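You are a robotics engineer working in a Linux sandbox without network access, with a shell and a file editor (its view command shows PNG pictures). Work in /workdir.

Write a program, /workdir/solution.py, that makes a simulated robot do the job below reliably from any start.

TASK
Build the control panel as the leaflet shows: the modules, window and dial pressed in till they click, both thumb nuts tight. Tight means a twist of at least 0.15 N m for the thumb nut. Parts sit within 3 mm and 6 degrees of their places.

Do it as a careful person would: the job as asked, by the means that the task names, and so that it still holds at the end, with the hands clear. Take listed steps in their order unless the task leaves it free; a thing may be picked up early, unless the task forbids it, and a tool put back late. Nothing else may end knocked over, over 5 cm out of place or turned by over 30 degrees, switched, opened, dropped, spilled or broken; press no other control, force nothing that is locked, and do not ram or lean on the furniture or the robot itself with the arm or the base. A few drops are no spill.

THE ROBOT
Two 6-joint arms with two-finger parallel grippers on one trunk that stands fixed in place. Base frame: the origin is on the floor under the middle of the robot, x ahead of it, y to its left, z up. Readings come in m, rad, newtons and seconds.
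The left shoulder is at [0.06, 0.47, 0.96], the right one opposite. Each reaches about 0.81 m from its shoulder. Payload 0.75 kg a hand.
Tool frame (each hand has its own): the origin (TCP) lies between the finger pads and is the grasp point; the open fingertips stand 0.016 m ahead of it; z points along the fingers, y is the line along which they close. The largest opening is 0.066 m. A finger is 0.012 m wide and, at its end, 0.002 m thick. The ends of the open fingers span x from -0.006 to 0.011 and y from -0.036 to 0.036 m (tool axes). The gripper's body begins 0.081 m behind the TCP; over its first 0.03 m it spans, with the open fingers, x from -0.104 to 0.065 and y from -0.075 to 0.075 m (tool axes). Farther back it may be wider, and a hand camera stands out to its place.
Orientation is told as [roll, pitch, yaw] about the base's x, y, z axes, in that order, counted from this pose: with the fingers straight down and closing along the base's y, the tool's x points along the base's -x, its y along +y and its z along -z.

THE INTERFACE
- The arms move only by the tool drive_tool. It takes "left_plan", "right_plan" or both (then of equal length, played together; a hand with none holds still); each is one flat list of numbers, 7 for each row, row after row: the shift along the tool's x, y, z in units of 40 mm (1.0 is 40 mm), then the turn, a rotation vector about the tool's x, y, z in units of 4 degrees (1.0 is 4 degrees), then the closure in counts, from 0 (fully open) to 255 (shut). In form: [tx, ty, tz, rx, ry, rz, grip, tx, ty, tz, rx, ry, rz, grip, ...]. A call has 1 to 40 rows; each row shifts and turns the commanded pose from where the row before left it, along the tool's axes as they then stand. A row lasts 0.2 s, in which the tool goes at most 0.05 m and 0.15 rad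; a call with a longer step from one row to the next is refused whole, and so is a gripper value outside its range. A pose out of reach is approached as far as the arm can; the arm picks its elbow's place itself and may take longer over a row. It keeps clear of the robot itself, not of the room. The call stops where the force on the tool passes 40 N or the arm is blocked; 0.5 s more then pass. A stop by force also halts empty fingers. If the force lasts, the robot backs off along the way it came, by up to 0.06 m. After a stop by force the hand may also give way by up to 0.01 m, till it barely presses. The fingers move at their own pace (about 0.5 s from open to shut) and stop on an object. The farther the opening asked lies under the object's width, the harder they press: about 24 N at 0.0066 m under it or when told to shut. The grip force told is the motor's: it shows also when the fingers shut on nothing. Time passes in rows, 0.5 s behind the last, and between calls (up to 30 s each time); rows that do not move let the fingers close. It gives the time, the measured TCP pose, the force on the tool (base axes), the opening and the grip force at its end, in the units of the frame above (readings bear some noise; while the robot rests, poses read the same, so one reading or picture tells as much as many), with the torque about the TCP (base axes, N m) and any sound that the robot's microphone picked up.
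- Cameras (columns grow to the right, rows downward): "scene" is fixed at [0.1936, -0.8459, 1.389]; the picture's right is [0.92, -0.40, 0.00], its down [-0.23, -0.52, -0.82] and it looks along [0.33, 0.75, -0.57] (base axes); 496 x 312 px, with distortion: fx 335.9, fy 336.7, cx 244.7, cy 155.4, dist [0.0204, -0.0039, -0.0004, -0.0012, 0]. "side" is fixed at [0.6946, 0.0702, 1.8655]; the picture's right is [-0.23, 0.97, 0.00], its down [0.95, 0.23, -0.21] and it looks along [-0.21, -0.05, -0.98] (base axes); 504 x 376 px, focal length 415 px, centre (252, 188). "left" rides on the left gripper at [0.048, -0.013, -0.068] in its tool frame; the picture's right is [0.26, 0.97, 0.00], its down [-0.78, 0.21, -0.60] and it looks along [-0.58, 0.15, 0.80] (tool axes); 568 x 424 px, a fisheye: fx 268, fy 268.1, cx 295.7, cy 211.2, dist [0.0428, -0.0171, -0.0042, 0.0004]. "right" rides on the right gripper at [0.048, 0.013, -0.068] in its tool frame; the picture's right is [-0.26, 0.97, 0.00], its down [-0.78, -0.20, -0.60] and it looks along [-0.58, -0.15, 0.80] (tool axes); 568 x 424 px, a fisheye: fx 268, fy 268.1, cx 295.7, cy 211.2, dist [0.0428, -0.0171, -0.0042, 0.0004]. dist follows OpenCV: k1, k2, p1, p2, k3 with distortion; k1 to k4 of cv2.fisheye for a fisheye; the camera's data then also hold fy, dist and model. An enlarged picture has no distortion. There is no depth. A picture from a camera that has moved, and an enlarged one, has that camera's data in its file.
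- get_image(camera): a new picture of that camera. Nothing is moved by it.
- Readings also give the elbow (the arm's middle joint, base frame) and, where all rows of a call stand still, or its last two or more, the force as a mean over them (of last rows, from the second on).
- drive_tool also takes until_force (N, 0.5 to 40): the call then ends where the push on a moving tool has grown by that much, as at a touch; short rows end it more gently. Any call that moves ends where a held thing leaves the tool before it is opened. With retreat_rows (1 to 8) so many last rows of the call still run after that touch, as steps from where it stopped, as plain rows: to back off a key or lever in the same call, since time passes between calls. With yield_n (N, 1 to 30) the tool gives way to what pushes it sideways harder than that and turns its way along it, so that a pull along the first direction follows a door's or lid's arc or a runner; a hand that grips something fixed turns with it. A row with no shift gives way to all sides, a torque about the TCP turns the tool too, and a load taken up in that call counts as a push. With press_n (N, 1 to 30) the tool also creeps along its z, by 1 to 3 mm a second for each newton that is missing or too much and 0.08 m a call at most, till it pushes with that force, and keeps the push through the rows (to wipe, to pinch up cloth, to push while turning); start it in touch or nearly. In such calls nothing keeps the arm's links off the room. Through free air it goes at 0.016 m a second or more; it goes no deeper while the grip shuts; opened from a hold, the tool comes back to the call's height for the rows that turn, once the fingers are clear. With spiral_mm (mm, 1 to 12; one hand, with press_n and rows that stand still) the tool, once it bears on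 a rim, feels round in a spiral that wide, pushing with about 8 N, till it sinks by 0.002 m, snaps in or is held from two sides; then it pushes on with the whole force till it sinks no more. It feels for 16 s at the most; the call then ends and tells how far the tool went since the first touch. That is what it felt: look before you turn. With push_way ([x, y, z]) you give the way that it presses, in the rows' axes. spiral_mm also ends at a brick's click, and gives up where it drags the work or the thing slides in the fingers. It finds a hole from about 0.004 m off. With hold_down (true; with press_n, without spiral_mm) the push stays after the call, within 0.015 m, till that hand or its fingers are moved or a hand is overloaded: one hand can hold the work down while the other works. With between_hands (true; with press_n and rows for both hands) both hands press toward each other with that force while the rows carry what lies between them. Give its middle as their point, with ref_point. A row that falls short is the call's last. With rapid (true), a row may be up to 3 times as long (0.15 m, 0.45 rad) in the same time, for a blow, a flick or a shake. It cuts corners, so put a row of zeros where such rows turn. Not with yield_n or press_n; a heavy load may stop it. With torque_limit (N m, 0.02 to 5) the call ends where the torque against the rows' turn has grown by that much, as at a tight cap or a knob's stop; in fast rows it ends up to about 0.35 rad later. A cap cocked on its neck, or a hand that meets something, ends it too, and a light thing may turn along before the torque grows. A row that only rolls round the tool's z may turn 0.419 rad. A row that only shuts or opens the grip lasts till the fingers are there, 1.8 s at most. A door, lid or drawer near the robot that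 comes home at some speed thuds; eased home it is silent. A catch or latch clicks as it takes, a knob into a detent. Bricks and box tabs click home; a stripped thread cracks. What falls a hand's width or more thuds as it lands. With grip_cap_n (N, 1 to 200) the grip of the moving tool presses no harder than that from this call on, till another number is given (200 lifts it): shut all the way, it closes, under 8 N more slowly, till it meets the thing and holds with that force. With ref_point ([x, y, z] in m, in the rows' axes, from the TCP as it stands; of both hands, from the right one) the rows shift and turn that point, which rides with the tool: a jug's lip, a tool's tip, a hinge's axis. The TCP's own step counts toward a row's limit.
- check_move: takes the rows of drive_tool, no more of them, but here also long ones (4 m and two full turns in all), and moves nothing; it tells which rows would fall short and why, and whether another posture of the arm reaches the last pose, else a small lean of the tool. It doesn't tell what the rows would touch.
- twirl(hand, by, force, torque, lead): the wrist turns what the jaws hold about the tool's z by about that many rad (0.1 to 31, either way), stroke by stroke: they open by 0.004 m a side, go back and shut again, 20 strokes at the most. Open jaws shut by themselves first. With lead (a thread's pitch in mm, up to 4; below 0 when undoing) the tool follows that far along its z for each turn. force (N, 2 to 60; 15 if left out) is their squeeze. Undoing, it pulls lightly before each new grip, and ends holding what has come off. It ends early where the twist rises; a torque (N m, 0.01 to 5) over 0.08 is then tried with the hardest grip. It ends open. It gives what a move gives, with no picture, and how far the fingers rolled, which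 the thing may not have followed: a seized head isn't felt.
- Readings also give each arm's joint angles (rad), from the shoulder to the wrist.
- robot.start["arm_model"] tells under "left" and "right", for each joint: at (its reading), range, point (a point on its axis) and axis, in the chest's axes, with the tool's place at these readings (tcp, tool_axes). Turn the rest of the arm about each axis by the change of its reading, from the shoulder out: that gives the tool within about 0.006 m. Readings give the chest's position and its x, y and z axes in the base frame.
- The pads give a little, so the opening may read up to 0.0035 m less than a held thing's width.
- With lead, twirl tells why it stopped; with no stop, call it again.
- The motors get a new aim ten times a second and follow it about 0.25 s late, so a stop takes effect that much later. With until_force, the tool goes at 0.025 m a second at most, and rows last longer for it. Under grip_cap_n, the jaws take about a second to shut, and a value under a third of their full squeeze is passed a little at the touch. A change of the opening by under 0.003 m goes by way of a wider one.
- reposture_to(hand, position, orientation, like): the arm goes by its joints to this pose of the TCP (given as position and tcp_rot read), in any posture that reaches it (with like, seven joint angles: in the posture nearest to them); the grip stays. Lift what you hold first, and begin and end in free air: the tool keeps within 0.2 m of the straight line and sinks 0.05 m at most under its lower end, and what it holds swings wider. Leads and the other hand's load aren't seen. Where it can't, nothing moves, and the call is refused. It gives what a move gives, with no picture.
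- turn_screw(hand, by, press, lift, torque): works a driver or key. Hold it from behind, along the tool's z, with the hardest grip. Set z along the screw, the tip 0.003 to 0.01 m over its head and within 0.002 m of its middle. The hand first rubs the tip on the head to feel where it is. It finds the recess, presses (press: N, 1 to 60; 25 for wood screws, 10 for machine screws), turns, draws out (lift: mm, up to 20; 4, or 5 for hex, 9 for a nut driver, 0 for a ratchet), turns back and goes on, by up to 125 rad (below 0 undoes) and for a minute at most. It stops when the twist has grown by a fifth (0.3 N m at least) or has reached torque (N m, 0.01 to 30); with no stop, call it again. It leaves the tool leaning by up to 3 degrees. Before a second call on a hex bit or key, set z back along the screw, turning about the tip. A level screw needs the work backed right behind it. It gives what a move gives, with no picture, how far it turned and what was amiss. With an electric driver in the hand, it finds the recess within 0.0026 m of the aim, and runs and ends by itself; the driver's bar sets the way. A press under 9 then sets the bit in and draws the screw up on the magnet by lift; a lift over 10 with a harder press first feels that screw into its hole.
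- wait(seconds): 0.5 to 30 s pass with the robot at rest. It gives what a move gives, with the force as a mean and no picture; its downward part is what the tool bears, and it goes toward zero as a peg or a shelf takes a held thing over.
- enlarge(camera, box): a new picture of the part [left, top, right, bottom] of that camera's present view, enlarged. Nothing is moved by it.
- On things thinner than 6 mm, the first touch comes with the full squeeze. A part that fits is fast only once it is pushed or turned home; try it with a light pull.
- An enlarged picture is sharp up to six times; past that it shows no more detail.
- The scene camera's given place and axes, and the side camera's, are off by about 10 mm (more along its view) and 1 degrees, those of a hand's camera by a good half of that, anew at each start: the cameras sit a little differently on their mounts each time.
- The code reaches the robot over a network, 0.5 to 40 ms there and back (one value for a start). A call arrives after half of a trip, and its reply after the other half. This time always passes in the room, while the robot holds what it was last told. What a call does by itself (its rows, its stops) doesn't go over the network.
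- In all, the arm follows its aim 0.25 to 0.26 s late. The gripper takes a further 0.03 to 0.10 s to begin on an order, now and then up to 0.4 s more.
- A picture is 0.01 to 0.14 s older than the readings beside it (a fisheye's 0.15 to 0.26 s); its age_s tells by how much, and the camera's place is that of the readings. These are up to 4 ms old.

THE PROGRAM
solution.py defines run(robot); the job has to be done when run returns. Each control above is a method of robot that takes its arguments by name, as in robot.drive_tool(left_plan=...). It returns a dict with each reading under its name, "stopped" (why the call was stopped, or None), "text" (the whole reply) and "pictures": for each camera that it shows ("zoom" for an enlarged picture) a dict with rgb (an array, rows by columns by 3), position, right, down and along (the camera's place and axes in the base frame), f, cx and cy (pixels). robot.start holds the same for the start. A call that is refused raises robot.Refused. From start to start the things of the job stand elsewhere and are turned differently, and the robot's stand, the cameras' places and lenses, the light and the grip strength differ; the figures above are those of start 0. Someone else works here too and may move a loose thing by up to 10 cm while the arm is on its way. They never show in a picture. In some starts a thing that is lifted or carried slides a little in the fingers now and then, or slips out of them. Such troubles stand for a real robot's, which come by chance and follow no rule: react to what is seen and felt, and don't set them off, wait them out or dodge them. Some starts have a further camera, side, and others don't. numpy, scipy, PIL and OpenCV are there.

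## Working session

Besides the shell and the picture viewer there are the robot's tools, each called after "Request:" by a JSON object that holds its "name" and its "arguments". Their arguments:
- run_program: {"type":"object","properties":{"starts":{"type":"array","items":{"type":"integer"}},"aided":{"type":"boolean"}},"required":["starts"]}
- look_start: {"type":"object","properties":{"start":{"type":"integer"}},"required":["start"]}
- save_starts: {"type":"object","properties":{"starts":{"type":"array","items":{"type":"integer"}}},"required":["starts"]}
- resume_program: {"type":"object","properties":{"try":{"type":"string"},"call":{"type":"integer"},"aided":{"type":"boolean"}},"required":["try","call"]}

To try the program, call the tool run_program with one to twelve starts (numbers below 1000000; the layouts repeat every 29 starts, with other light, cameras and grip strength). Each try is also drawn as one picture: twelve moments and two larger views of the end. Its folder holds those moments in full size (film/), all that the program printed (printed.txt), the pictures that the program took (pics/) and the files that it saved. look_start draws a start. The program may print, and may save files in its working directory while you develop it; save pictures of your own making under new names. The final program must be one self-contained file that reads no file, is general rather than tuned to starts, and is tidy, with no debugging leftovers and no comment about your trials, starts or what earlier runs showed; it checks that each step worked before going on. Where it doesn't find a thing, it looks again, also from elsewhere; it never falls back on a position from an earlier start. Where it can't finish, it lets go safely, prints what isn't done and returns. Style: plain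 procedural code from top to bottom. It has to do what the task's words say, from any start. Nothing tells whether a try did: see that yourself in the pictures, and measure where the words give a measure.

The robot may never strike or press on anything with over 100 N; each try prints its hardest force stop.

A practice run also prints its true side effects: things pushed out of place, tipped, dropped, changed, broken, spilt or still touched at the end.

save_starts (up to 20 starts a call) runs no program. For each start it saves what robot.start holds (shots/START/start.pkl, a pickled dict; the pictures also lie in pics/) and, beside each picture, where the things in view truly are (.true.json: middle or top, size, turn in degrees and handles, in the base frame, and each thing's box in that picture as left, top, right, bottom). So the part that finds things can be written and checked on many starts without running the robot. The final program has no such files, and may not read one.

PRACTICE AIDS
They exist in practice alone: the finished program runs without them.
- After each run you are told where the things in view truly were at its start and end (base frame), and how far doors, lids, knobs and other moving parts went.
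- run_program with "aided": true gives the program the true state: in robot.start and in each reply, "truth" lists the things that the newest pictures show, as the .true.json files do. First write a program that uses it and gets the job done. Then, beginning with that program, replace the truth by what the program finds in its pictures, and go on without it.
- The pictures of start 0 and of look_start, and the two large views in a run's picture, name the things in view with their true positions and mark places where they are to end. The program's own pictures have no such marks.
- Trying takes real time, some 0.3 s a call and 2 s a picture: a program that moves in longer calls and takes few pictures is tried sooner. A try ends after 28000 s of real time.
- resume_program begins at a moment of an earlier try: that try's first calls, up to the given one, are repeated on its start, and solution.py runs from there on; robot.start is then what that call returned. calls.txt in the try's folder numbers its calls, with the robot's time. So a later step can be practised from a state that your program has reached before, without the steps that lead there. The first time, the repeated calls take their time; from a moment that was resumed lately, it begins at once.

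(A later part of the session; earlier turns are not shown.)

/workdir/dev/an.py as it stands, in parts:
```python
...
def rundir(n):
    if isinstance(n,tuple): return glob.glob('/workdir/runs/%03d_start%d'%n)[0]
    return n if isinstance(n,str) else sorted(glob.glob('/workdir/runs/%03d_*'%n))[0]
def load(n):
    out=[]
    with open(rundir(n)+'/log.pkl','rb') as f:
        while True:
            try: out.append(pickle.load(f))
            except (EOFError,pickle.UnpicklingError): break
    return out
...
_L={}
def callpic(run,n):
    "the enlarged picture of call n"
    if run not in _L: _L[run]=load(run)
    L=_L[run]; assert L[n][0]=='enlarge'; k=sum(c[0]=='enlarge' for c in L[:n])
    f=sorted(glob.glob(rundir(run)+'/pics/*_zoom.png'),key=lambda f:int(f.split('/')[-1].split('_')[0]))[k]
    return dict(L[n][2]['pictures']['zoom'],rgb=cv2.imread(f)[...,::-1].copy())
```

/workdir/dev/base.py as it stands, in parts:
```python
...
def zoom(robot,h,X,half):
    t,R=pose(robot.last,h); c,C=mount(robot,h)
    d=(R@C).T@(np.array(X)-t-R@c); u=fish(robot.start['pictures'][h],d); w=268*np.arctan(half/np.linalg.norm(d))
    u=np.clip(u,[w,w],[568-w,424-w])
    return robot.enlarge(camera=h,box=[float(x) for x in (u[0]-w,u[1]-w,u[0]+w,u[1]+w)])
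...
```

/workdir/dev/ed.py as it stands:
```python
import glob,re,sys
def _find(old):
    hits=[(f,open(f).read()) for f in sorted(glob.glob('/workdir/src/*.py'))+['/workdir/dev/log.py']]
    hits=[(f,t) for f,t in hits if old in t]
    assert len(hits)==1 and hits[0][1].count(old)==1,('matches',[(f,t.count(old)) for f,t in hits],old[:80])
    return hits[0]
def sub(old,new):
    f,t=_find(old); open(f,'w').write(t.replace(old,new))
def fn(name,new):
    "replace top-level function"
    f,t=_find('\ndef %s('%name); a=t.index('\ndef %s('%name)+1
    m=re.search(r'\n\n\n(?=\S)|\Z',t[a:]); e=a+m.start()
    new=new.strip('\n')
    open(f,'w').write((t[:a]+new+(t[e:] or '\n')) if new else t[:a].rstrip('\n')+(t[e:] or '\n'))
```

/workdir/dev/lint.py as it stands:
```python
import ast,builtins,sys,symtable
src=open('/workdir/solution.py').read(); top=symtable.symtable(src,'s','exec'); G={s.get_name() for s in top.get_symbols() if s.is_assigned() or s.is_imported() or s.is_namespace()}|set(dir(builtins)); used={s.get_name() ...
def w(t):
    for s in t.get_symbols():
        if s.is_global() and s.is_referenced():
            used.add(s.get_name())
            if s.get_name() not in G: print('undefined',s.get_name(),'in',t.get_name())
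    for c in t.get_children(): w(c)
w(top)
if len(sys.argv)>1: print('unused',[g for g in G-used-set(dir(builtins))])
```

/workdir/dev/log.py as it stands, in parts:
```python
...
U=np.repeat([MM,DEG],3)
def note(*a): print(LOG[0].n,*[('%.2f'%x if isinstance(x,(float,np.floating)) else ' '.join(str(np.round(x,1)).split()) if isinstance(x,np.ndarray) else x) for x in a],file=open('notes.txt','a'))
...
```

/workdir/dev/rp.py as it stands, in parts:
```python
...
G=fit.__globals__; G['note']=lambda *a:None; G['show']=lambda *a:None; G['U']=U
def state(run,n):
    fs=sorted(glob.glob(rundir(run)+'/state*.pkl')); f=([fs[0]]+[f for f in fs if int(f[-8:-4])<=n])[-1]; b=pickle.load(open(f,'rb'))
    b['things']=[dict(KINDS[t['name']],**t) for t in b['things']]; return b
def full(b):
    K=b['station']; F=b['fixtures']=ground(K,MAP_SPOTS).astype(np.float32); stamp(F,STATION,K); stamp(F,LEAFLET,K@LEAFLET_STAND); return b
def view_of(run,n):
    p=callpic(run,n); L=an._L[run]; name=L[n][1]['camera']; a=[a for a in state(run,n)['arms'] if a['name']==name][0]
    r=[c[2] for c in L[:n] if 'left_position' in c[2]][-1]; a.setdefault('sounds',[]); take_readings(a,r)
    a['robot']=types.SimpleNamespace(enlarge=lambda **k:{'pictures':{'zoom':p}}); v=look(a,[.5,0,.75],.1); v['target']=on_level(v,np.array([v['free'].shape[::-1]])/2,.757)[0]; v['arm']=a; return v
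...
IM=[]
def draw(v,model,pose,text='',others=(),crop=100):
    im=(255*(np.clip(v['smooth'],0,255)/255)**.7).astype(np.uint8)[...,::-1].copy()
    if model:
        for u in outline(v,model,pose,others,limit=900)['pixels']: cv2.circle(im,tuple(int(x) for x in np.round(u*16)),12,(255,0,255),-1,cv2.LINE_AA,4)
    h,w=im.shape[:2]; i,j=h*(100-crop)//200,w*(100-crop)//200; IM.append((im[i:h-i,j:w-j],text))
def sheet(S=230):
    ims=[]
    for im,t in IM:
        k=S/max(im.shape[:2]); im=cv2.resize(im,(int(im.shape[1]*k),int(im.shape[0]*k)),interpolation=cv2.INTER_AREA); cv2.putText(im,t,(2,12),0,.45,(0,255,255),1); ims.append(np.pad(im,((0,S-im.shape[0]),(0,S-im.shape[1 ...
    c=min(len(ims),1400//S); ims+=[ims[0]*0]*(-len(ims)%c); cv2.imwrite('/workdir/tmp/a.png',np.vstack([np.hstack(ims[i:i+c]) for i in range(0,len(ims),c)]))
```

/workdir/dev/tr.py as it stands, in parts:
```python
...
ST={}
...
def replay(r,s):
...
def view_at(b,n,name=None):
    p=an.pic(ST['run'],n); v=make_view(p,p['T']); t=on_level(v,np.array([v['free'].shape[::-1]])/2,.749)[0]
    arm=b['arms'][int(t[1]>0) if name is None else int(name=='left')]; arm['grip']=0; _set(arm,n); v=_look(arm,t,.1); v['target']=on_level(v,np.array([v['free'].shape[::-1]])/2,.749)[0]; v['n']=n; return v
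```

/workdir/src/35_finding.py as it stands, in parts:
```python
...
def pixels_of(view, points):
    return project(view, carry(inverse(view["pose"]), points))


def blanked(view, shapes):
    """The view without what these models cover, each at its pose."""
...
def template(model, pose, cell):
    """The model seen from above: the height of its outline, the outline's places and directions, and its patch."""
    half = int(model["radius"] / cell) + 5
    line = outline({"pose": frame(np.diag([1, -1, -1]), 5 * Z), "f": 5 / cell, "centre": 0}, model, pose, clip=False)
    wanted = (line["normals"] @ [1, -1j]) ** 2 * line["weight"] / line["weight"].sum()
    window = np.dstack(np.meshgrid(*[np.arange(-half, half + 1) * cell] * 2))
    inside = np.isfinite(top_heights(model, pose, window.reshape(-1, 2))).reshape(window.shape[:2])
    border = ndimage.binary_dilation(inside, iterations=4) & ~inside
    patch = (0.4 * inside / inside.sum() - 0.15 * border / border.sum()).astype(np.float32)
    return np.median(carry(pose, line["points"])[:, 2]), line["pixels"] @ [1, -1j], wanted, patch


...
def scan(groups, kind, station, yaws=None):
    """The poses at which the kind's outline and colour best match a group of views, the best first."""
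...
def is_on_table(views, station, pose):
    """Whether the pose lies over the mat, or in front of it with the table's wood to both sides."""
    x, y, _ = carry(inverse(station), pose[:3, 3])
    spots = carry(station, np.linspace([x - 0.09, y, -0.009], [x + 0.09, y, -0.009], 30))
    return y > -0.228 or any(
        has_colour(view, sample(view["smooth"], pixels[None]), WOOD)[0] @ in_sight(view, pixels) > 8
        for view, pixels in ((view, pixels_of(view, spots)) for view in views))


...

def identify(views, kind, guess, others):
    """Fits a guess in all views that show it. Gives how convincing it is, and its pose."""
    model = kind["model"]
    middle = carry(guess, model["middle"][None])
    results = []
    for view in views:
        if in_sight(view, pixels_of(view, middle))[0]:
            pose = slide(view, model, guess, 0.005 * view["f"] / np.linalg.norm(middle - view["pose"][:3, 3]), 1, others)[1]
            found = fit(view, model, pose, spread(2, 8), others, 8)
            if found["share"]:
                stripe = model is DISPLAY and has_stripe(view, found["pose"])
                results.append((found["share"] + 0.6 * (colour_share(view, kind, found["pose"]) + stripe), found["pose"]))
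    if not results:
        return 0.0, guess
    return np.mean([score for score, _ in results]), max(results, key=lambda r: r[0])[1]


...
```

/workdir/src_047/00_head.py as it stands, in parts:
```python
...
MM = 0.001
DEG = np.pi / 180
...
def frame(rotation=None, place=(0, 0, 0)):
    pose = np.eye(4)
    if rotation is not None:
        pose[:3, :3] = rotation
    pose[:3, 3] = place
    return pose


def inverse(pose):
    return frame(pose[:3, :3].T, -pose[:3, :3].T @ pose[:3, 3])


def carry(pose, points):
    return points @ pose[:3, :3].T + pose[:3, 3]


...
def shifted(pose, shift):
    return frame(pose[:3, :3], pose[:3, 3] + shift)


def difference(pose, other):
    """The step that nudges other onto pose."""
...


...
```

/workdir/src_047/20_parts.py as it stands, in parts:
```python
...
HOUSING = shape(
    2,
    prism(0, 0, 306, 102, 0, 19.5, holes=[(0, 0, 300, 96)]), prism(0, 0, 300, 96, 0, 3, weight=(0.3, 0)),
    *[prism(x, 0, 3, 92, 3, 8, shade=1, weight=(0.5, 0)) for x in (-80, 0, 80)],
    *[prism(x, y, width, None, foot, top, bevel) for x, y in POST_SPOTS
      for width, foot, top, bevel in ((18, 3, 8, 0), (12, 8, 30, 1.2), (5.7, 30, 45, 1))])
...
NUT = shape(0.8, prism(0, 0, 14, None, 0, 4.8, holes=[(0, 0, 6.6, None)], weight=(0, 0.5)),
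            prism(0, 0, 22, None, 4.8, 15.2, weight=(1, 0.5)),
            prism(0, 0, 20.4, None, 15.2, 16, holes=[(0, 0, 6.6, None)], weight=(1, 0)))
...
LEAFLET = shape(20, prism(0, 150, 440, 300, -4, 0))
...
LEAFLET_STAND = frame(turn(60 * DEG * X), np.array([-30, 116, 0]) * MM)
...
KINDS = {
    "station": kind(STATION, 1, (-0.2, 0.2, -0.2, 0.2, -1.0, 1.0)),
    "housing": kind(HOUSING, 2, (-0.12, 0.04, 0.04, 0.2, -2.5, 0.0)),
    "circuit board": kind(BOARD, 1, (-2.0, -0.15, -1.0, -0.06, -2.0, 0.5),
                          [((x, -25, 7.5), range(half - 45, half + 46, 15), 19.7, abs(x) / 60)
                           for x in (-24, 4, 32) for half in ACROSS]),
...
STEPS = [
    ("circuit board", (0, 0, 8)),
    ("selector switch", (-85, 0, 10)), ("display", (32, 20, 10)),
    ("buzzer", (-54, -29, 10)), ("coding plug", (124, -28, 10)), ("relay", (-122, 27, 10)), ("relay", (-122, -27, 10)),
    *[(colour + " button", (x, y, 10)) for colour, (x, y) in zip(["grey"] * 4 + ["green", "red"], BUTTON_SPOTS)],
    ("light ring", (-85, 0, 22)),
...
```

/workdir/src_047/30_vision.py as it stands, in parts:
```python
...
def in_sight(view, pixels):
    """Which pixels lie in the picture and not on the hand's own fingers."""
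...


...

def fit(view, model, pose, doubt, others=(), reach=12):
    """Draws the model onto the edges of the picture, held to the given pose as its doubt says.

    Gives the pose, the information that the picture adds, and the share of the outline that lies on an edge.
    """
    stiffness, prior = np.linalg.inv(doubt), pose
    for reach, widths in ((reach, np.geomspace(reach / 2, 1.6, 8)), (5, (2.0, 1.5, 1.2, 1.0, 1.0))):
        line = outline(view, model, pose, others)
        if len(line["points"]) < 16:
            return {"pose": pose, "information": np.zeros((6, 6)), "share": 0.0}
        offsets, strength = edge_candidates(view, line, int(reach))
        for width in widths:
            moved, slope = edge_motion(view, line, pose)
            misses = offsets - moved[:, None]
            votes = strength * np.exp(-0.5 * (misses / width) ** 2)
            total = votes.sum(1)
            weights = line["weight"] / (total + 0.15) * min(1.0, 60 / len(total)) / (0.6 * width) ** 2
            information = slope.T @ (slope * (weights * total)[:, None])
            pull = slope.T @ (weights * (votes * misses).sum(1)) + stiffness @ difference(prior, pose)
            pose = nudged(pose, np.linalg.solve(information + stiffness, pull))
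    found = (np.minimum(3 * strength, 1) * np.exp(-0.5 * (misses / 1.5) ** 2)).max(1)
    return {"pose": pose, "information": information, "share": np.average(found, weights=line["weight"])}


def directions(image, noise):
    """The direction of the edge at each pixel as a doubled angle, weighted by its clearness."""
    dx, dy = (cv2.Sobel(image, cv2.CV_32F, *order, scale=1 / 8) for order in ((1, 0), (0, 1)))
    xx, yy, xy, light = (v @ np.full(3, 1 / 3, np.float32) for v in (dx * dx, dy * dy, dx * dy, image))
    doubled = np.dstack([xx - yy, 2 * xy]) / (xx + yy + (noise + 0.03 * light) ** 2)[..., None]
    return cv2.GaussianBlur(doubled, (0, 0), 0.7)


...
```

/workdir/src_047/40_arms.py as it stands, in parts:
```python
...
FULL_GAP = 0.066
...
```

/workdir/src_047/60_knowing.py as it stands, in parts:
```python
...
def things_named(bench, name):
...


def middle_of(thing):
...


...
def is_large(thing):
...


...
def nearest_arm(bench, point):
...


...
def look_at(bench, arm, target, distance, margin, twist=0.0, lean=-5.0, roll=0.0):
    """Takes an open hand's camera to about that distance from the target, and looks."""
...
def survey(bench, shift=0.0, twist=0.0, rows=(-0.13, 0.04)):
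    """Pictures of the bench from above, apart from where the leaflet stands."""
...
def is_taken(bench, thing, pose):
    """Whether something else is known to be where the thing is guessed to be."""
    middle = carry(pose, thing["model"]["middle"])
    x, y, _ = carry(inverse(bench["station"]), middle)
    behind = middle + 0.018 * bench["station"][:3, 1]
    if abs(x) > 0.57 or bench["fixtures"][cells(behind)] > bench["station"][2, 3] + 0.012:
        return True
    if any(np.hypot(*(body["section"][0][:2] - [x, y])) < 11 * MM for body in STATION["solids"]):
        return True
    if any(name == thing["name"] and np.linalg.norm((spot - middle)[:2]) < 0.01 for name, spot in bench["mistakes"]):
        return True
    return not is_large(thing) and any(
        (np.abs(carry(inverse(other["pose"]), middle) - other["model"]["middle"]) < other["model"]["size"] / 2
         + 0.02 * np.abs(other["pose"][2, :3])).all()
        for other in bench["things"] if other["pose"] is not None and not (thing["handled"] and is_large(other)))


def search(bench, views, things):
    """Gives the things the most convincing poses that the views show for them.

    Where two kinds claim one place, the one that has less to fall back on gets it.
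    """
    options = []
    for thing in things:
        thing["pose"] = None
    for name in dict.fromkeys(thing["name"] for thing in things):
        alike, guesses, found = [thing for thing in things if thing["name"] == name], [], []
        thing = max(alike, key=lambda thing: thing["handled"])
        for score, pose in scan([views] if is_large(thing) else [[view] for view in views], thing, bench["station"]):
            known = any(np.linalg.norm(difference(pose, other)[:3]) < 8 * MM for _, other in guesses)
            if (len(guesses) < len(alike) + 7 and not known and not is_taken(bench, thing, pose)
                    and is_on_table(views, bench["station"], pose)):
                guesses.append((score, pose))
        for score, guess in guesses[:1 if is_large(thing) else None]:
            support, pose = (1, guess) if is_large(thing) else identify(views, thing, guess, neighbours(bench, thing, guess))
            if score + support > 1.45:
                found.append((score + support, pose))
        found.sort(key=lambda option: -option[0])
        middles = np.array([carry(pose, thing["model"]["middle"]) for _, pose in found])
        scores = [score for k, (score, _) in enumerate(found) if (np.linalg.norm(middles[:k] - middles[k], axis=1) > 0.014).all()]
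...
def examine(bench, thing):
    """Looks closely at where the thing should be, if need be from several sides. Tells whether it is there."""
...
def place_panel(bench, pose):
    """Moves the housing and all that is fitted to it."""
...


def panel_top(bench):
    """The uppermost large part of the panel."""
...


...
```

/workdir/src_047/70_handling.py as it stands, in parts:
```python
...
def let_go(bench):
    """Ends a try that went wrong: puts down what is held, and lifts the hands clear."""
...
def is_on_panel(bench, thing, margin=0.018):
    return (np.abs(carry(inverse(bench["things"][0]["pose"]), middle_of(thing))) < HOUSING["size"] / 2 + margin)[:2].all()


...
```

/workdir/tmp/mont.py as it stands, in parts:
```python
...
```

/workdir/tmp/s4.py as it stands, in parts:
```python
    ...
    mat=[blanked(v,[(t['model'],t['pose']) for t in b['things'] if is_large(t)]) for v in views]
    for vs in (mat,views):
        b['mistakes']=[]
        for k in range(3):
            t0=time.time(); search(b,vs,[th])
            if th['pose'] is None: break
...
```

View /workdir/tmp/a.png

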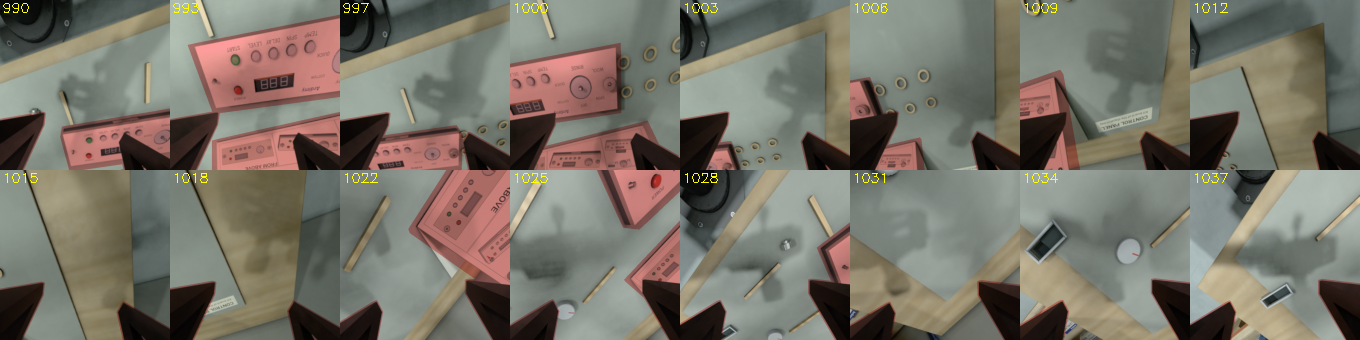

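```bash
cd /workdir; grep -h TROUBLE runs/0{32,35,38,39,45}_*/notes.txt | sed 's/^[0-9. ]*//; s/[0-9.]\+/N/g' | cut -c1-110 | sort | uniq -c | sort -rn | head -30; cat dev/log.py; cat dev/e25.py; cat build.sh
```

```text
     22 TROUBLE something is in the way
     20 TROUBLE there is no way to grip the relay
     11 TROUBLE the selector switch has come loose
      9 TROUBLE there is no way to grip the window
      6 TROUBLE stopped in row N (right hand): the held thing left the tool; the commanded pose is now the measured on
      5 TROUBLE the fingers missed the light ring
      4 TROUBLE there is no way to grip the display
      4 TROUBLE the thumb nut isn't where it was
      4 TROUBLE the selector switch isn't where it was
      4 TROUBLE the fingers missed the relay
      4 TROUBLE the fingers missed the fascia
      3 TROUBLE the fascia isn't where it was
      3 TROUBLE the circuit board doesn't go into its seat
      3 TROUBLE stopped in row N (left hand): the held thing left the tool; the commanded pose is now the measured one
      2 TROUBLE the display isn't where it was
      2 TROUBLE the coding plug isn't where it was
      1 TROUBLE the window doesn't go into its seat
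      1 TROUBLE the right arm falls short
      1 TROUBLE the relay doesn't go into its seat
      1 TROUBLE the light ring doesn't go into its seat
      1 TROUBLE the fingers missed the window
      1 TROUBLE the fingers missed the circuit board
      1 TROUBLE the fascia doesn't go into its seat
      1 TROUBLE the dial isn't where it was
      1 TROUBLE the dial doesn't go into its seat
      1 TROUBLE the circuit board has slipped out of the fingers
      1 TROUBLE the buzzer isn't where it was
      1 TROUBLE stopped in row N (right hand): the force on the tool passed its limit at N N (the readings are from af


import pickle, time, os
np.set_printoptions(precision=2,suppress=True,linewidth=200)
LOG=[]
class Log:
    def __init__(s,robot):
        s.r=robot; s.start=robot.start; s.Refused=robot.Refused; s.f=open('log.pkl','wb'); s.put('start',{},robot.start); s.last=robot.start; s.n=0; s.shown=0; LOG.append(s)
    def put(s,name,kw,r):
        q={k:(v if k!='pictures' else {c:{a:b for a,b in p.items() if a!='rgb'} for c,p in v.items()}) for k,v in r.items()}
        pickle.dump((name,kw,q,time.time()),s.f); s.f.flush()
    def __getattr__(s,name):
        def f(**kw):
            r=getattr(s.r,name)(**kw); s.put(name,kw,r); s.n+=1
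            if 'left_position' in r:
                s.last=r
                x=[l for l in r['text'].split('\n') if l.strip() and not l.startswith(('left_','right_','time','chest','left joints','right joints','stops so far'))]
                if x and name not in('enlarge','get_image'): note('   TEXT',' | '.join(x)[:400])
            return r
        return f
U=np.repeat([MM,DEG],3)
def note(*a): print(LOG[0].n,*[('%.2f'%x if isinstance(x,(float,np.floating)) else ' '.join(str(np.round(x,1)).split()) if isinstance(x,np.ndarray) else x) for x in a],file=open('notes.txt','a'))
def calls(bench):
    b=dict(bench,fixtures=None,arms=[dict(a,robot=None) for a in bench['arms']],things=[{k:v for k,v in t.items() if k not in KINDS[t['name']]} for t in bench['things']])
    pickle.dump(b,open('state%04d.pkl'%LOG[0].n,'wb'))
    return '%d t=%d cpu=%d'%(LOG[0].n,LOG[0].last['time'],time.process_time())
def show(view,model,pose,others,score):
    pickle.dump((LOG[0].n,[k for k in KINDS if KINDS[k]['model'] is model],pose,[([k for k in KINDS if KINDS[k]['model'] is m][0],p) for m,p in others],score),open('shown.pkl','ab'))
    im=(255*(np.clip(view['smooth'],0,255)/255)**.7).astype(np.uint8)[...,::-1].copy()
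    for u in outline(view,model,pose,others,limit=900)['pixels']: cv2.circle(im,tuple(int(x) for x in np.round(u*16)),12,(255,0,255),-1,cv2.LINE_AA,4)
    cv2.putText(im,'%d %.2f'%(LOG[0].n,score),(4,28),0,1,(0,255,255),2); cv2.imwrite('v%04d.jpg'%LOG[0].n,im)
def truth(arm,name):
    if 'truth' not in arm['robot'].start: return
    T=arm['robot'].get_image(camera='side' if 'side' in arm['robot'].start['pictures'] else 'scene')['truth']
    H=[t for t in T if t['name']=='panel housing']; C=[t for t in T if t['name'].replace('push ','').replace(' module','')==name]
    if H and C:
        H=H[0]; t=min(C,key=lambda t:np.linalg.norm(t['centre']-tool_pose(arm)[:3,3])); d=turn(-Z*H['yaw']*DEG)@(np.array(t['centre'])-H['centre'])
        note('   TRUE',name,d[:2]/MM,'foot',(t['foot_top_z'][0]-.749)/MM,'yaw',t['yaw']-H['yaw'],'tilt',t['tilt'],'housing',H['centre'][:2],H['yaw'])
def resume(robot,blob,n,aided):
    import base64
    b=pickle.loads(base64.b64decode(blob)); robot.n=n
    if aided: robot.start=dict(robot.start,truth=[],pictures={})
    for a in b['arms']: a['robot']=robot
    b['things']=[dict(KINDS[t['name']],**t) for t in b['things']]; K=b['station']
    F=b['fixtures']=ground(K,MAP_SPOTS).astype(np.float32); stamp(F,STATION,K); stamp(F,LEAFLET,K@LEAFLET_STAND); robot.last={'time':0}
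    return b
_fit=fit_part
def fit_part(bench,steps):
    _fit(bench,steps)
    if steps[0][0]=='dial':
        note('X forced recovery')
        dial=things_named(bench,'dial')[0]; dial['seat']=None
        for k in range(3):
            try:
                find(bench,dial); clear_shaft(bench,dial); break
            except RuntimeError as trouble: recover(bench,trouble)
        note('X recovered',bench['sounds'])
        _fit(bench,steps)
cd /workdir; cat src/*.py dev/log.py > solution.py; echo "ONLY=${1:-range(19)}" >> solution.py; python3 -c "import solution"; python3 dev/lint.py
```

```bash
cd /workdir; cat > tmp/sl.py <<'E'
import sys; sys.path.insert(0,'/workdir/dev')
import an,glob,re,numpy as np,pickle
for f in sorted(glob.glob('/workdir/runs/0[34]*/notes.txt')):
    L=open(f).read().split('\n'); step=''
    for i,l in enumerate(L):
        if ' STEP ' in l: step=l
        if 'TROUBLE' in l and ('left the tool' in l or 'slipped' in l):
            n=int(l.split()[0]); log=[]
            with open(f.replace('notes.txt','log.pkl'),'rb') as h:
                for k in range(n+1): log.append(pickle.load(h))
            side='left' if 'left_plan' in log[n][1] else 'right'
            r=log[n][2]
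            done=next((m for m in L[i:] if ' DONE ' in m or 'GIVE' in m),'')
            print(f.split('/')[3],n,' '.join(step.split()[3:-4]),np.round(r.get(side+'_position',0),3),r.get(side+'_finger_gap'),re.search(r'row \d+|$',l).group(),len(log[n][1].get(side+'_plan',[]))//7,'|',[m.split()[1] for m in L[i-4:i] if 'TEXT' not in m],'|',done[:30])
E
python3 tmp/sl.py
```

```text
030_start22 303 fascia 0 [ 0.481 -0.339  0.811] 0.0002  6 | ['panel', 'hover', 'approach', 'gap'] | 336 DONE fascia []
032_start61 1393 thumb nut 2 [0.506 0.108 0.842] 0.0359 row 1 4 | ['turn', 'turn', 'in'] | 1413 DONE thumb nut []
032_start62 117 circuit board 1 [ 0.561 -0.078  0.83 ] 0.0 row 8 8 | ['gap', 'hold', 'seat'] | 187 DONE circuit board []
032_start68 804 fascia 0 [ 0.496 -0.067  0.812] 0.0 row 5 5 | ['hold', 'seat', 'hold'] | 848 DONE fascia []
032_start68 1098 thumb nut 2 [0.519 0.109 0.845] 0.036 row 3 4 | ['approach', 'approach', 'in'] | 1126 DONE thumb nut []
032_start75 764 fascia 3 [ 0.549 -0.202  0.822] 0.0 row 4 6 | ['hover', 'approach', 'gap'] | 994 GIVE UP the fascia doesn't
034_start68 260 fascia 0 [ 0.51  -0.067  0.81 ] 0.0001 row 1 1 | ['approach', 'down', 'down'] | 264 DONE fascia []
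035_start134 719 fascia 0 [ 0.627 -0.395  0.791] 0.0 row 4 6 | ['approach', 'approach', 'gap'] | 780 DONE fascia []
036_start122 140 circuit board 1 [ 0.343 -0.085  0.853] 0.0 row 8 10 | ['gap', 'hold', 'seat'] | 200 GIVE UP the housing isn't 
038_start159 231 display 1 [0.397 0.009 0.799] 0.0002 row 6 6 | ['hover', 'approach', 'gap'] | 263 DONE display ['due', 'snap
039_start229 792 fascia 0 [ 0.503 -0.087  0.971] 0.0002 row 32 36 | ['gap', 'hold', 'seat'] | 869 DONE fascia []
039_start231 591 fascia 1 [0.452 0.122 0.835] 0.0 row 10 28 | ['gap', 'hold', 'seat'] | 650 DONE fascia []
045_start236 96 circuit board 0 [ 0.417 -0.057  0.811] 0.0005  6 | ['panel', 'hover', 'approach', 'gap'] | 142 DONE circuit board []
```

```bash
cd /workdir/dev; python3 - <<'E'
from ed import *
sub('''    if abs(x) > 0.57 or bench["fixtures"]''','''    if abs(x) > 0.57 or y > 0.23 or bench["fixtures"]''')
sub('''np.linspace([x - 0.09, y, -0.009], [x + 0.09, y, -0.009], 30))''','''np.linspace([x - 0.09, y, 0], [x + 0.09, y, 0], 30) - [0, 0.006, 0.009])''')
sub('''def search(bench, views, things):
    """Gives the things the most convincing poses that the views show for them.

    Where two kinds claim one place, the one that has less to fall back on gets it.
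    """
    options = []
''','''def is_over(base, point, margin):
    return (np.abs(carry(inverse(base["pose"]), point)) < base["model"]["size"] / 2 + margin)[:2].all()


def search(bench, views, things, base=None):
    """Gives the things the most convincing poses that the views show for them, on the bench or on top of the base.

    Where two kinds claim one place, the one that has less to fall back on gets it.
    """
    options, floor = [], bench["station"].copy()
    if base:
        floor[2, 3] = base["pose"][2, 3] + base["model"]["solids"][0]["top"]
''')
sub('''for view in views], thing, bench["station"]):''','''for view in views], thing, floor):''')
sub('''                    and is_on_table(views, bench["station"], pose)):''','''                    and (is_over(base, pose[:3, 3], 0) if base else is_on_table(views, floor, pose))):''')
sub('''    return (np.abs(carry(inverse(bench["things"][0]["pose"]), middle_of(thing))) < HOUSING["size"] / 2 + margin)[:2].all()''','''    return is_over(bench["things"][0], middle_of(thing), margin)''')
fn('find','''def spot_in(bench, views, thing, rivals):
    """Examines the likeliest places in the views, on the bare bench and on the large parts. Tells whether the thing is at one.

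    The rivals are sought anew with it, in case one of them has been mistaken for another.
    """
    large = [other for other in bench["things"] if is_large(other) and not is_large(thing) and other["pose"] is not None]
    bases = [other for other in large if other["seat"] is None or other is panel_top(bench)]
    views = [blanked(view, [(LEAFLET, bench["station"] @ LEAFLET_STAND)]) for view in views]
    bare = [blanked(view, [(other["model"], other["pose"]) for other in large]) for view in views]
    bench["mistakes"] = []
    for base in [None, *bases] * 2:
        known = [(other, other["pose"]) for other in rivals]
        search(bench, views if base else bare, [*rivals, thing], base)
        for other, pose in known:
            if other["pose"] is None and pose is not None and not is_taken(bench, other, pose):
                other["pose"] = pose
        rivals = []
        if thing["pose"] is not None:
            if examine(bench, thing):
                return True
            bench["mistakes"].append((thing["name"], middle_of(thing)))
    return False


def find(bench, thing):
    """Makes sure of the thing's pose: looks where it was, then round there, then over the whole bench."""
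    last = None if thing["pose"] is None else middle_of(thing)
    if last is not None and examine(bench, thing):
        return
    for attempt in range(last is None, 4):
        if attempt:
            views = survey(bench, (-0.045, 0.045, 0)[attempt - 1], (-30, 30, 90)[attempt - 1], (-0.15, 0.02, 0.19))
        else:
            last[2] = bench["station"][2, 3]
            views = [look_at(bench, nearest_arm(bench, last), last, 0.27, 0.16, twist) for twist in (-45, 45)]
        rivals = [other for other in bench["things"] if other is not thing and other["seat"] is None and not is_large(other)]
        if spot_in(bench, views, thing, rivals if attempt > 1 and not is_large(thing) else []):
            return
    thing["pose"] = None
    raise LookupError(f"the {thing['name']} isn't found")
''')
E
cd ..; sed -i 's/for vs in (mat,views):/for vs,base in ((mat,None),(views,top)):/; s/search(b,vs,\[th\])/search(b,vs,[th],base)/' tmp/s4.py; python3 tmp/s4.py | cut -c1-80
```

```text
s1 16 1.1902450799942015 [529.8 211.2 767.8] -90.0
 search thumb nut 1.774854599237175 [378.3  45.8 755. ]
 search thumb nut 1.759409519922773 [366.5 316.7 753.7]
 search thumb nut 1.741448746551022 [413.  135.5 759.2]
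-- 5
 search thumb nut 1.8057715458192556 [484.9 294.5 788.2]
 search thumb nut 1.7722763503994328 [486.2 206.5 790.3]
 search thumb nut 1.7684600968717619 [486.4 130.8 789.4]
-- 5
s2 16 1.2146206378936766 [529.6 211.1 767.8] -90.0
 search thumb nut 1.7658545655003077 [385.   51.6 756.4]
 search thumb nut 1.6818913936053432 [390.3 -12.9 759.3]
 search thumb nut 1.6500924596953315 [417.2 -68.6 755.7]
-- 5
 search thumb nut 1.9442843998876436 [518.3  66.6 783.1]
 search thumb nut 1.8740779570484993 [488.1 192.2 791.1]
 search thumb nut 1.870822092410254 [483.6 113.4 788.3]
-- 5
s3 16 1.1828823566436766 [511.2 245.8 767.8] -96.0
 search thumb nut 1.7518253769963796 [373.1 316.8 753.1]
 search thumb nut 1.742449695322689 [410.7 134.8 759.1]
 search thumb nut 1.7190785669636384 [379.9  47.8 755.3]
-- 5
 search thumb nut 2.3088364488506086 [525.2 383.  789.2]
 search thumb nut 1.8445936172173998 [475.  223.9 789.5]
 search thumb nut 1.8104079579873151 [480.2 276.8 789.4]
-- 6
s4 16 1.222239065170288 [509.8 245.4 767.8] -96.0
 search thumb nut 1.7791757709327654 [380.   48.  756.2]
 search thumb nut 1.7572041373850653 [417.  -31.1 756.5]
 search thumb nut 1.6912316717885654 [390.3 -10.1 759.2]
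-- 5
 search thumb nut 2.5542530712546734 [524.5 382.5 786.2]
 search thumb nut 1.8828032117999274 [542.5 192.5 791.2]
 search thumb nut 1.8513543451489194 [541.2 142.3 787.5]
-- 5
s5 16 1.2253968000411986 [509.9 246.4 767.8] -96.0
 search thumb nut 1.868747469048478 [383.8  48.1 753.4]
 search thumb nut 1.8312996726014656 [ 650.6 -232.9  756.6]
 search thumb nut 1.713927292561754 [ 505.4 -237.3  756.9]
-- 5
 search thumb nut 2.483133052057093 [524.6 382.5 787.2]
 search thumb nut 2.173644006180727 [541.9 133.  787.6]
 search thumb nut 1.9841771485061535 [547.  197.  792.2]
-- 5
```

```bash
cd /workdir; cat > tmp/s5.py <<'E'
import sys,time,inspect; sys.path.insert(0,'/workdir/dev')
from tr import *
b=replay(47,264)
src=open('/workdir/src/30_vision.py').read(); i=src.index('def fit('); j=src.index('def directions(')
exec(src[i:j].replace('    return {"pose": pose, "information": information,','''    doubled = (line["normals"] @ [1, 1j]) ** 2
    cross = np.average(found, weights=line["weight"] * (1 - np.cos(np.angle(doubled) - np.angle(doubled @ (found * line["weight"])))))
    REC.append((np.average(found, weights=line["weight"]),cross,len(found)))
    return {"pose": pose, "information": information,'''),G); REC=G['REC']=[]
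groups={'s1':[n for n in ST['all'] if 648<=n<=695],'s2':[n for n in ST['all'] if 725<=n<=776],'s3':[n for n in ST['all'] if 990<=n<=1037],'s5':[n for n in ST['all'] if 1152<=n<=1203]}
b['things'][0]['seat']=np.eye(4)
for t,(name,place) in zip(b['things'][1:],STEPS):
    if name not in('thumb nut','dial','window'): t['seat']=frame(None,np.array(place)*MM)
th=things_named(b,'thumb nut')[0]; th['handled']=True
_id=G['identify']
def idn(views,kind,guess,others):
    REC.clear(); s,p=_id(views,kind,guess,others)
    print('  ',np.round(carry(p,NUT['middle'])*1e3),'up %.0f sup %.2f'%(p[2,2],s),[tuple(np.round(r,2).tolist()) for r in REC])
    v=min((v for v in views if in_sight(v,pixels_of(v,p[None,:3,3]))[0]),key=lambda v:np.linalg.norm(v['target']-p[:3,3]),default=None)
    if v is not None:
        draw(v,NUT,p,'%.2f'%s); im,t=IM.pop(); u=pixels_of(v,carry(p,NUT['middle'])).astype(int); im=np.pad(im,((60,60),(60,60),(0,0))); IM.append((im[u[1]:u[1]+120,u[0]:u[0]+120],t))
    return s,p
G['identify']=idn
for g,ns in groups.items():
    views=[view_at(b,n) for n in ns]
    top=panel_top(b)
    s,p=scan([views],top,shifted(b['station'],.02*Z),np.arange(-120,-60,1)*DEG)[0]; place_panel(b,p@inverse(top['seat']))
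    print(g)
    views=[blanked(v,[(LEAFLET,b['station']@LEAFLET_STAND)]) for v in views]
    mat=[blanked(v,[(t['model'],t['pose']) for t in b['things'] if is_large(t)]) for v in views]
    search(b,mat,[th])
sheet(170)
E
python3 tmp/s5.py
```

```text
s1
   [367. 317. 754.] up -0 sup 1.04 [(0.67, 0.17, 239.0), (0.5, 0.05, 184.0)]
   [413. 135. 759.] up 0 sup 1.02 [(0.52, 0.01, 174.0), (0.35, 0.11, 236.0), (0.54, 0.02, 183.0)]
   [417. -50. 760.] up 0 sup 0.91 [(0.53, 0.03, 173.0), (0.41, 0.21, 256.0), (0.51, 0.0, 173.0)]
   [ 423. -211.  757.] up 0 sup 0.79 [(0.73, 0.3, 92.0), (0.01, 0.0, 94.0), (0.28, 0.1, 224.0)]
   [378.  46. 755.] up 1 sup 1.07 [(0.72, 0.73, 122.0), (0.67, 0.64, 250.0)]
   [391. -40. 760.] up 0 sup 1.00 [(0.4, 0.26, 262.0), (0.51, 0.06, 149.0)]
   [580.  -3. 761.] up 0 sup 0.75 [(0.25, 0.1, 261.0), (0.19, 0.08, 243.0), (0.22, 0.09, 245.0)]
   [578. -28. 756.] up -0 sup 0.76 [(0.3, 0.16, 248.0), (0.2, 0.09, 238.0), (0.31, 0.18, 238.0), (0.25, 0.08, 259.0)]
s2
   [385.  52. 756.] up 1 sup 1.00 [(0.57, 0.51, 176.0)]
   [417. -25. 755.] up -0 sup 0.87 [(0.57, 0.03, 184.0), (0.3, 0.14, 241.0), (0.37, 0.14, 254.0)]
   [417. -42. 755.] up -0 sup 0.85 [(0.56, 0.05, 186.0), (0.28, 0.13, 249.0), (0.38, 0.15, 255.0)]
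   [ 431. -210.  759.] up -0 sup 0.83 [(0.32, 0.07, 228.0), (0.5, 0.36, 231.0), (0.35, 0.14, 228.0)]
   [ 492. -235.  756.] up -0 sup 0.68 [(0.14, 0.06, 257.0), (0.13, 0.04, 250.0), (0.5, 0.0, 174.0), (0.56, 0.0, 173.0)]
   [417. -54. 755.] up -0 sup 0.81 [(0.56, 0.02, 183.0), (0.36, 0.1, 184.0), (0.04, 0.0, 102.0)]
   [390. -13. 759.] up 0 sup 0.99 [(0.38, 0.15, 251.0), (0.49, 0.09, 188.0)]
   [ 474. -236.  759.] up -0 sup 0.62 [(0.14, 0.11, 255.0), (0.15, 0.21, 207.0), (0.56, 0.28, 173.0), (0.1, 0.04, 83.0)]
s3
   [ 423. -212.  755.] up -0 sup 0.79 [(0.66, 0.22, 88.0), (0.01, 0.0, 96.0), (0.25, 0.07, 216.0)]
   [392. -48. 759.] up 0 sup 0.95 [(0.38, 0.22, 261.0), (0.46, 0.07, 187.0)]
   [411. 135. 759.] up 0 sup 1.03 [(0.52, 0.05, 185.0), (0.38, 0.18, 235.0), (0.53, 0.03, 184.0)]
   [367. 316. 759.] up -0 sup 1.05 [(0.55, 0.07, 185.0), (0.6, 0.04, 135.0)]
   [380.  48. 755.] up 1 sup 1.02 [(0.71, 0.69, 101.0), (0.66, 0.64, 250.0)]
   [579. -35. 760.] up 0 sup 0.79 [(0.3, 0.12, 260.0), (0.19, 0.09, 241.0), (0.22, 0.09, 242.0), (0.33, 0.15, 260.0)]
   [373. 317. 753.] up -0 sup 1.05 [(0.66, 0.16, 240.0), (0.5, 0.11, 186.0)]
   [ 423. -220.  754.] up -0 sup 0.79 [(0.0, 0.0, 95.0), (0.33, 0.11, 231.0)]
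s5
   [384.  48. 753.] up 1 sup 1.11 [(0.6, 0.59, 210.0), (0.77, 0.74, 254.0)]
   [416. -23. 757.] up -0 sup 0.84 [(0.39, 0.2, 233.0), (0.54, 0.0, 175.0), (0.11, 0.07, 113.0)]
   [ 651. -233.  757.] up -0 sup 1.10 [(0.52, 0.11, 183.0), (0.52, 0.01, 174.0)]
   [ 701. -233.  757.] up -0 sup 0.67 [(0.03, 0.03, 99.0), (0.5, 0.01, 174.0)]
   [ 676. -234.  758.] up -0 sup 0.66 [(0.01, 0.0, 99.0), (0.49, 0.04, 174.0)]
   [ 689. -234.  757.] up -0 sup 0.67 [(0.02, 0.01, 99.0), (0.51, 0.03, 174.0)]
   [ 476. -236.  755.] up -0 sup 0.80 [(0.01, 0.0, 101.0), (0.56, 0.33, 173.0)]
   [ 663. -233.  757.] up -0 sup 0.94 [(0.34, 0.01, 125.0), (0.5, 0.0, 174.0)]
```

View /workdir/tmp/a.png

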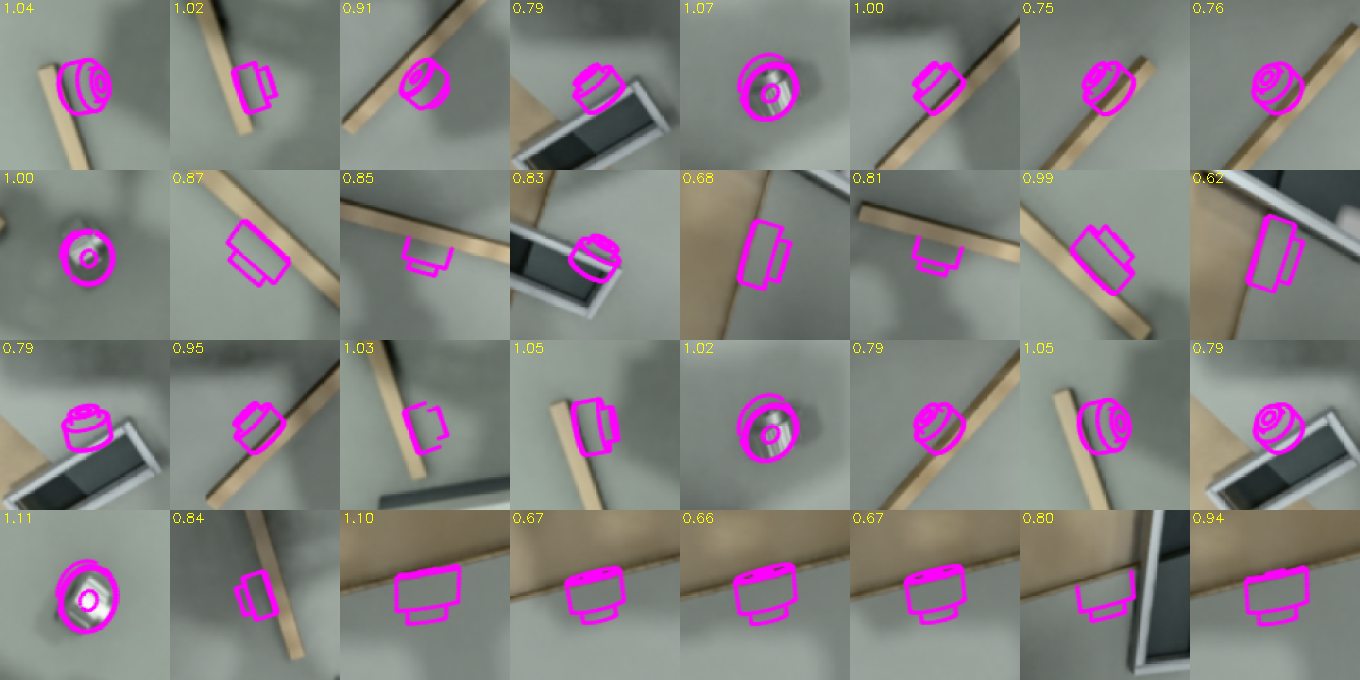

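```bash
cd /workdir/dev; python3 - <<'E'
from ed import *
sub('''def fit(view, model, pose, doubt, others=(), reach=12):''','''def even_weights(line, found=1.0):
    """Weights by which the outline's directions all count alike, so that a mere straight edge doesn't pass for it."""
    doubled = (line["normals"] @ [1, -1j]) ** 2
    main = np.average(doubled, weights=line["weight"] * found + 1e-9)
    weights = line["weight"] / (1.05 + (doubled * main.conjugate()).real)
    return weights / weights.sum()


def fit(view, model, pose, doubt, others=(), reach=12):''')
sub('''"information": np.zeros((6, 6)), "share": 0.0}''','''"information": np.zeros((6, 6)), "share": 0.0, "even share": 0.0}''')
sub('''    return {"pose": pose, "information": information, "share": np.average(found, weights=line["weight"])}''','''    return {"pose": pose, "information": information, "share": np.average(found, weights=line["weight"]),
            "even share": found @ even_weights(line, found)}''')
sub('''** 2 * line["weight"] / line["weight"].sum()''','''** 2 * even_weights(line)''')
sub('''results.append((found["share"] + 0.6 *''','''results.append((found["even share"] + 0.6 *''')
E
cd ..; python3 tmp/s4.py | cut -c1-80 | head -40
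cat > dev/reg.py <<'E'
# regression of the opening search against what the run found: python3 dev/reg.py PART (0/1)
import sys,time; sys.path.insert(0,'/workdir/dev')
from rp import *
seen={}
for d in sorted(glob.glob('/workdir/runs/0[34]*_start*/notes.txt'),reverse=True):
    r=int(d.split('/')[3][:3]); s=int(d.split('/')[3].split('start')[1])
    if r in(35,38,39,45): seen.setdefault(s%29,(r,s))
S={}
G['note']=lambda *a: S.setdefault(a[1],[]).append(a[2]) if a[0]==' search' else None
for lay,run in sorted(seen.items())[int(sys.argv[1])::2]:
    N=open(rundir(run)+'/notes.txt').read().split('\n'); n0=[int(l.split()[0]) for l in N if ' arm [' in l][0]
    b=full(state(run,0)); callpic(run,n0) if 0 else None
    ns=[n for n in sorted(int(f.split('/')[-1].split('_')[0]) for f in glob.glob(rundir(run)+'/pics/*zoom.png')) if n<=n0]
    load(run); L=an._L[run] if run in an._L else load(run)
    ns=[n for n in range(n0+1) if L[n][0]=='enlarge'][-12:]
    views=[view_of(run,n) for n in ns]
    old=[(t['name'],t['pose']) for t in b['things']]
    K=scan([views],KINDS['station'],b['station'],np.arange(-110,-70,.5)*DEG)[0][1]
    for t in b['things']:
        t['seat']=None
        if t['name']!='circuit board': t['pose']=None
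    S.clear()
    for large in(True,False): search(b,views,[t for t in b['things'] if t['pose'] is None and is_large(t)==large])
    out=[]
    for t in b['things']:
        o=[carry(p,t['model']['middle']) for n,p in old if n==t['name'] and p is not None]
        if t['pose'] is None: out.append('%s NONE(old %d)'%(t['name'],len(o)))
        elif min([np.linalg.norm((m-middle_of(t))[:2]) for m in o]+[9])>.008: out.append('%s %s old %s'%(t['name'],np.round(middle_of(t)[:2]*1e3),[np.round(m[:2]*1e3) for m in o]))
    low=sorted((min(v),k) for k,v in S.items())[:3]
    print(lay,run,np.round(difference(K,b['station'])[[0,1,5]]/U[[0,1,5]],1),['%s %.2f'%(k,s) for s,k in low],out,flush=True)
    an._L.pop(run,None)
E
export OMP_NUM_THREADS=1 OPENBLAS_NUM_THREADS=1; (timeout 500 python3 dev/reg.py 0 > tmp/r0.txt 2>&1 &  timeout 500 python3 dev/reg.py 1 > tmp/r1.txt 2>&1; wait); cat tmp/r0.txt tmp/r1.txt
```

```text
s1 16 1.1903362751007078 [529.8 211.2 767.8] -90.0
 search thumb nut 1.7748354515102611 [378.3  45.8 755. ]
-- 5
 search thumb nut 1.6769125059595797 [520.1 356.  785.9]
-- 5
s2 16 1.2012639522552488 [529.6 211.1 767.8] -90.0
 search thumb nut 1.757563479567943 [385.   51.6 756.4]
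-- 5
 search thumb nut 1.5211435646465497 [479.5  64.7 789.2]
 search thumb nut 1.7214246841412946 [496.1 169.3 788.9]
 search thumb nut 1.4954062023849675 [567.7 347.7 784.4]
-- 5
s3 16 1.1776628971099852 [511.2 245.8 767.8] -96.0
 search thumb nut 1.718092541878595 [379.9  47.8 755.3]
-- 5
 search thumb nut 2.305625285714536 [525.2 383.  789.2]
 search thumb nut 1.8231466643408667 [475.  223.9 789.5]
 search thumb nut 1.7850132959987635 [480.2 276.8 789.4]
-- 5
s4 16 1.2078240394592283 [509.8 245.4 767.8] -96.0
 search thumb nut 1.7794309162602244 [380.   48.  756.2]
-- 5
 search thumb nut 2.5544205273114757 [524.5 382.5 786.2]
 search thumb nut 1.8534843120095066 [478.4 235.4 780.7]
 search thumb nut 1.7931756311247644 [479.2 267.7 788.1]
-- 5
s5 16 1.2014195203781126 [509.9 246.4 767.8] -96.0
 search thumb nut 1.867161911600578 [383.8  48.1 753.4]
 search thumb nut 1.4567283244970501 [ 473.2 -235.8  757.4]
-- 5
 search thumb nut 2.481437796001544 [524.6 382.5 787.2]
 search thumb nut 1.710140464145831 [567.3 376.9 785.8]
 search thumb nut 1.672779519599282 [536.7  99.6 791.4]
-- 5
Still running in the background as job /tmp/bash_jobs.1000/03b4bb20fc93 (pid 11150).
```

```bash
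cd /workdir; cat > dev/e26.py <<'E'

# forced drops
import random
T0=time.time(); XS={'bench':None,'drop':None,'rng':None}
STEPS_SKIP={(-122,27,10),(4,-25,10),(32,-25,10),(60,-25,10)}
_fit=fit_part
def fit_part(bench,steps):
    XS['bench']=bench; name=steps[0][0]
    if XS['rng'] is None: XS['rng']=random.Random(int(bench['station'][0,3]*1e7))
    if tuple(steps[0][1]) in STEPS_SKIP: return
    r=XS['rng']
    XS['drop']=(name,'lift' if r.random()<.2 else 'travel') if name in('circuit board','fascia') or r.random()<.5 else None
    try: _fit(bench,steps)
    except LookupError as e:
        note('X LOST',name,e)
        if name in('circuit board','fascia','selector switch') or 'time' in str(e): raise
        with suppress(RuntimeError): let_go(bench)
_ga=Log.__getattr__
def _ga2(s,name):
    f=_ga(s,name)
    if name!='drive_tool': return f
    def g(**kw):
        if time.time()-T0>4000 and not XS.get('over'): XS['over']=1; raise LookupError('out of time')
        b=XS['bench']; key=[k for k in kw if k.endswith('_plan')][0]
        stack=[x.name for x in __import__('traceback').extract_stack()]
        if b and b['hold'] and XS['drop'] and b['hold']['thing']['name']==XS['drop'][0] and key.startswith(b['hold']['arm']['name']) and XS['drop'][1] in stack and len(kw[key])>=35:
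            rows=np.array(kw[key]).reshape(-1,7); k=1 if XS['drop'][1]=='lift' else XS['rng'].randrange(0,len(rows)-2)
            rows=rows[:k+3].copy(); rows[k:,6]=max(0,255*(1-(b['hold']['width']+.006)/FULL_GAP)); XS['drop']=None
            f(**dict(kw,**{key:[float(v) for v in rows.ravel()]}))
            r=f(**{key:[0.,0,0,0,0,0,255.]*3})
            note('X DROP',b['hold']['thing']['name'],np.array(r[key[:-5]+'_position'])*1e3,'gap',r[key[:-5]+'_finger_gap']*1e3)
            return dict(r,stopped='X the held thing left the tool')
        return f(**kw)
    return g
Log.__getattr__=_ga2
E
cat /tmp/bash_jobs.1000/03b4bb20fc93/stdout | tail -n +30
```

```text
-- 5
 search thumb nut 2.481437796001544 [524.6 382.5 787.2]
 search thumb nut 1.710140464145831 [567.3 376.9 785.8]
 search thumb nut 1.672779519599282 [536.7  99.6 791.4]
-- 5
```

```bash
cd /workdir; sleep 100; cat tmp/r0.txt tmp/r1.txt
```

```text
0 (45, 232) [0.3 0.5 0. ] ['housing 1.98', 'fascia 2.05', 'thumb nut 2.17'] []
2 (45, 234) [1.4 1.4 0. ] ['fascia 1.90', 'housing 1.98', 'buzzer 2.37'] ['window NONE(old 0)']
4 (45, 236) [1.4 1.1 0. ] ['fascia 1.77', 'housing 2.02', 'selector switch 2.32'] ['window NONE(old 0)']
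6 (45, 238) [0.6 1.6 0. ] ['housing 2.04', 'fascia 2.10', 'window 2.23'] []
8 (35, 124) [ 0.7 -0.7  0. ] ['fascia 1.98', 'housing 2.01', 'grey button 2.19'] []
10 (38, 155) [-1.6 -0.7 -0.5] ['buzzer 1.61', 'fascia 1.88', 'housing 2.00'] []
12 (35, 128) [ 1.  -1.4  0. ] ['fascia 1.81', 'housing 2.01', 'buzzer 2.32'] []
14 (38, 159) [0.1 1.  0. ] ['housing 1.98', 'fascia 2.04', 'selector switch 2.31'] ['window NONE(old 0)']
16 (38, 161) [0.  0.7 0. ] ['fascia 1.58', 'housing 1.98', 'window 2.10'] ['grey button NONE(old 3)']
18 (45, 250) [-0.8  0.   0. ] ['housing 1.98', 'fascia 2.03', 'buzzer 2.41'] ['window NONE(old 0)']
20 (38, 165) [0.2 1.1 0. ] ['selector switch 1.59', 'fascia 1.86', 'housing 1.97'] []
1 (39, 175) [0.7 1.  0. ] ['window 2.04', 'housing 2.04', 'fascia 2.21'] []
Traceback (most recent call last):
  File "/workdir/dev/reg.py", line 11, in <module>
    N=open(rundir(run)+'/notes.txt').read().split('\n'); n0=[int(l.split()[0]) for l in N if ' arm [' in l][0]
                                                            ~~~~~~~~~~~~~~~~~~~~~~~~~~~~~~~~~~~~~~~~~~~~~~~^^^
IndexError: list index out of range
```

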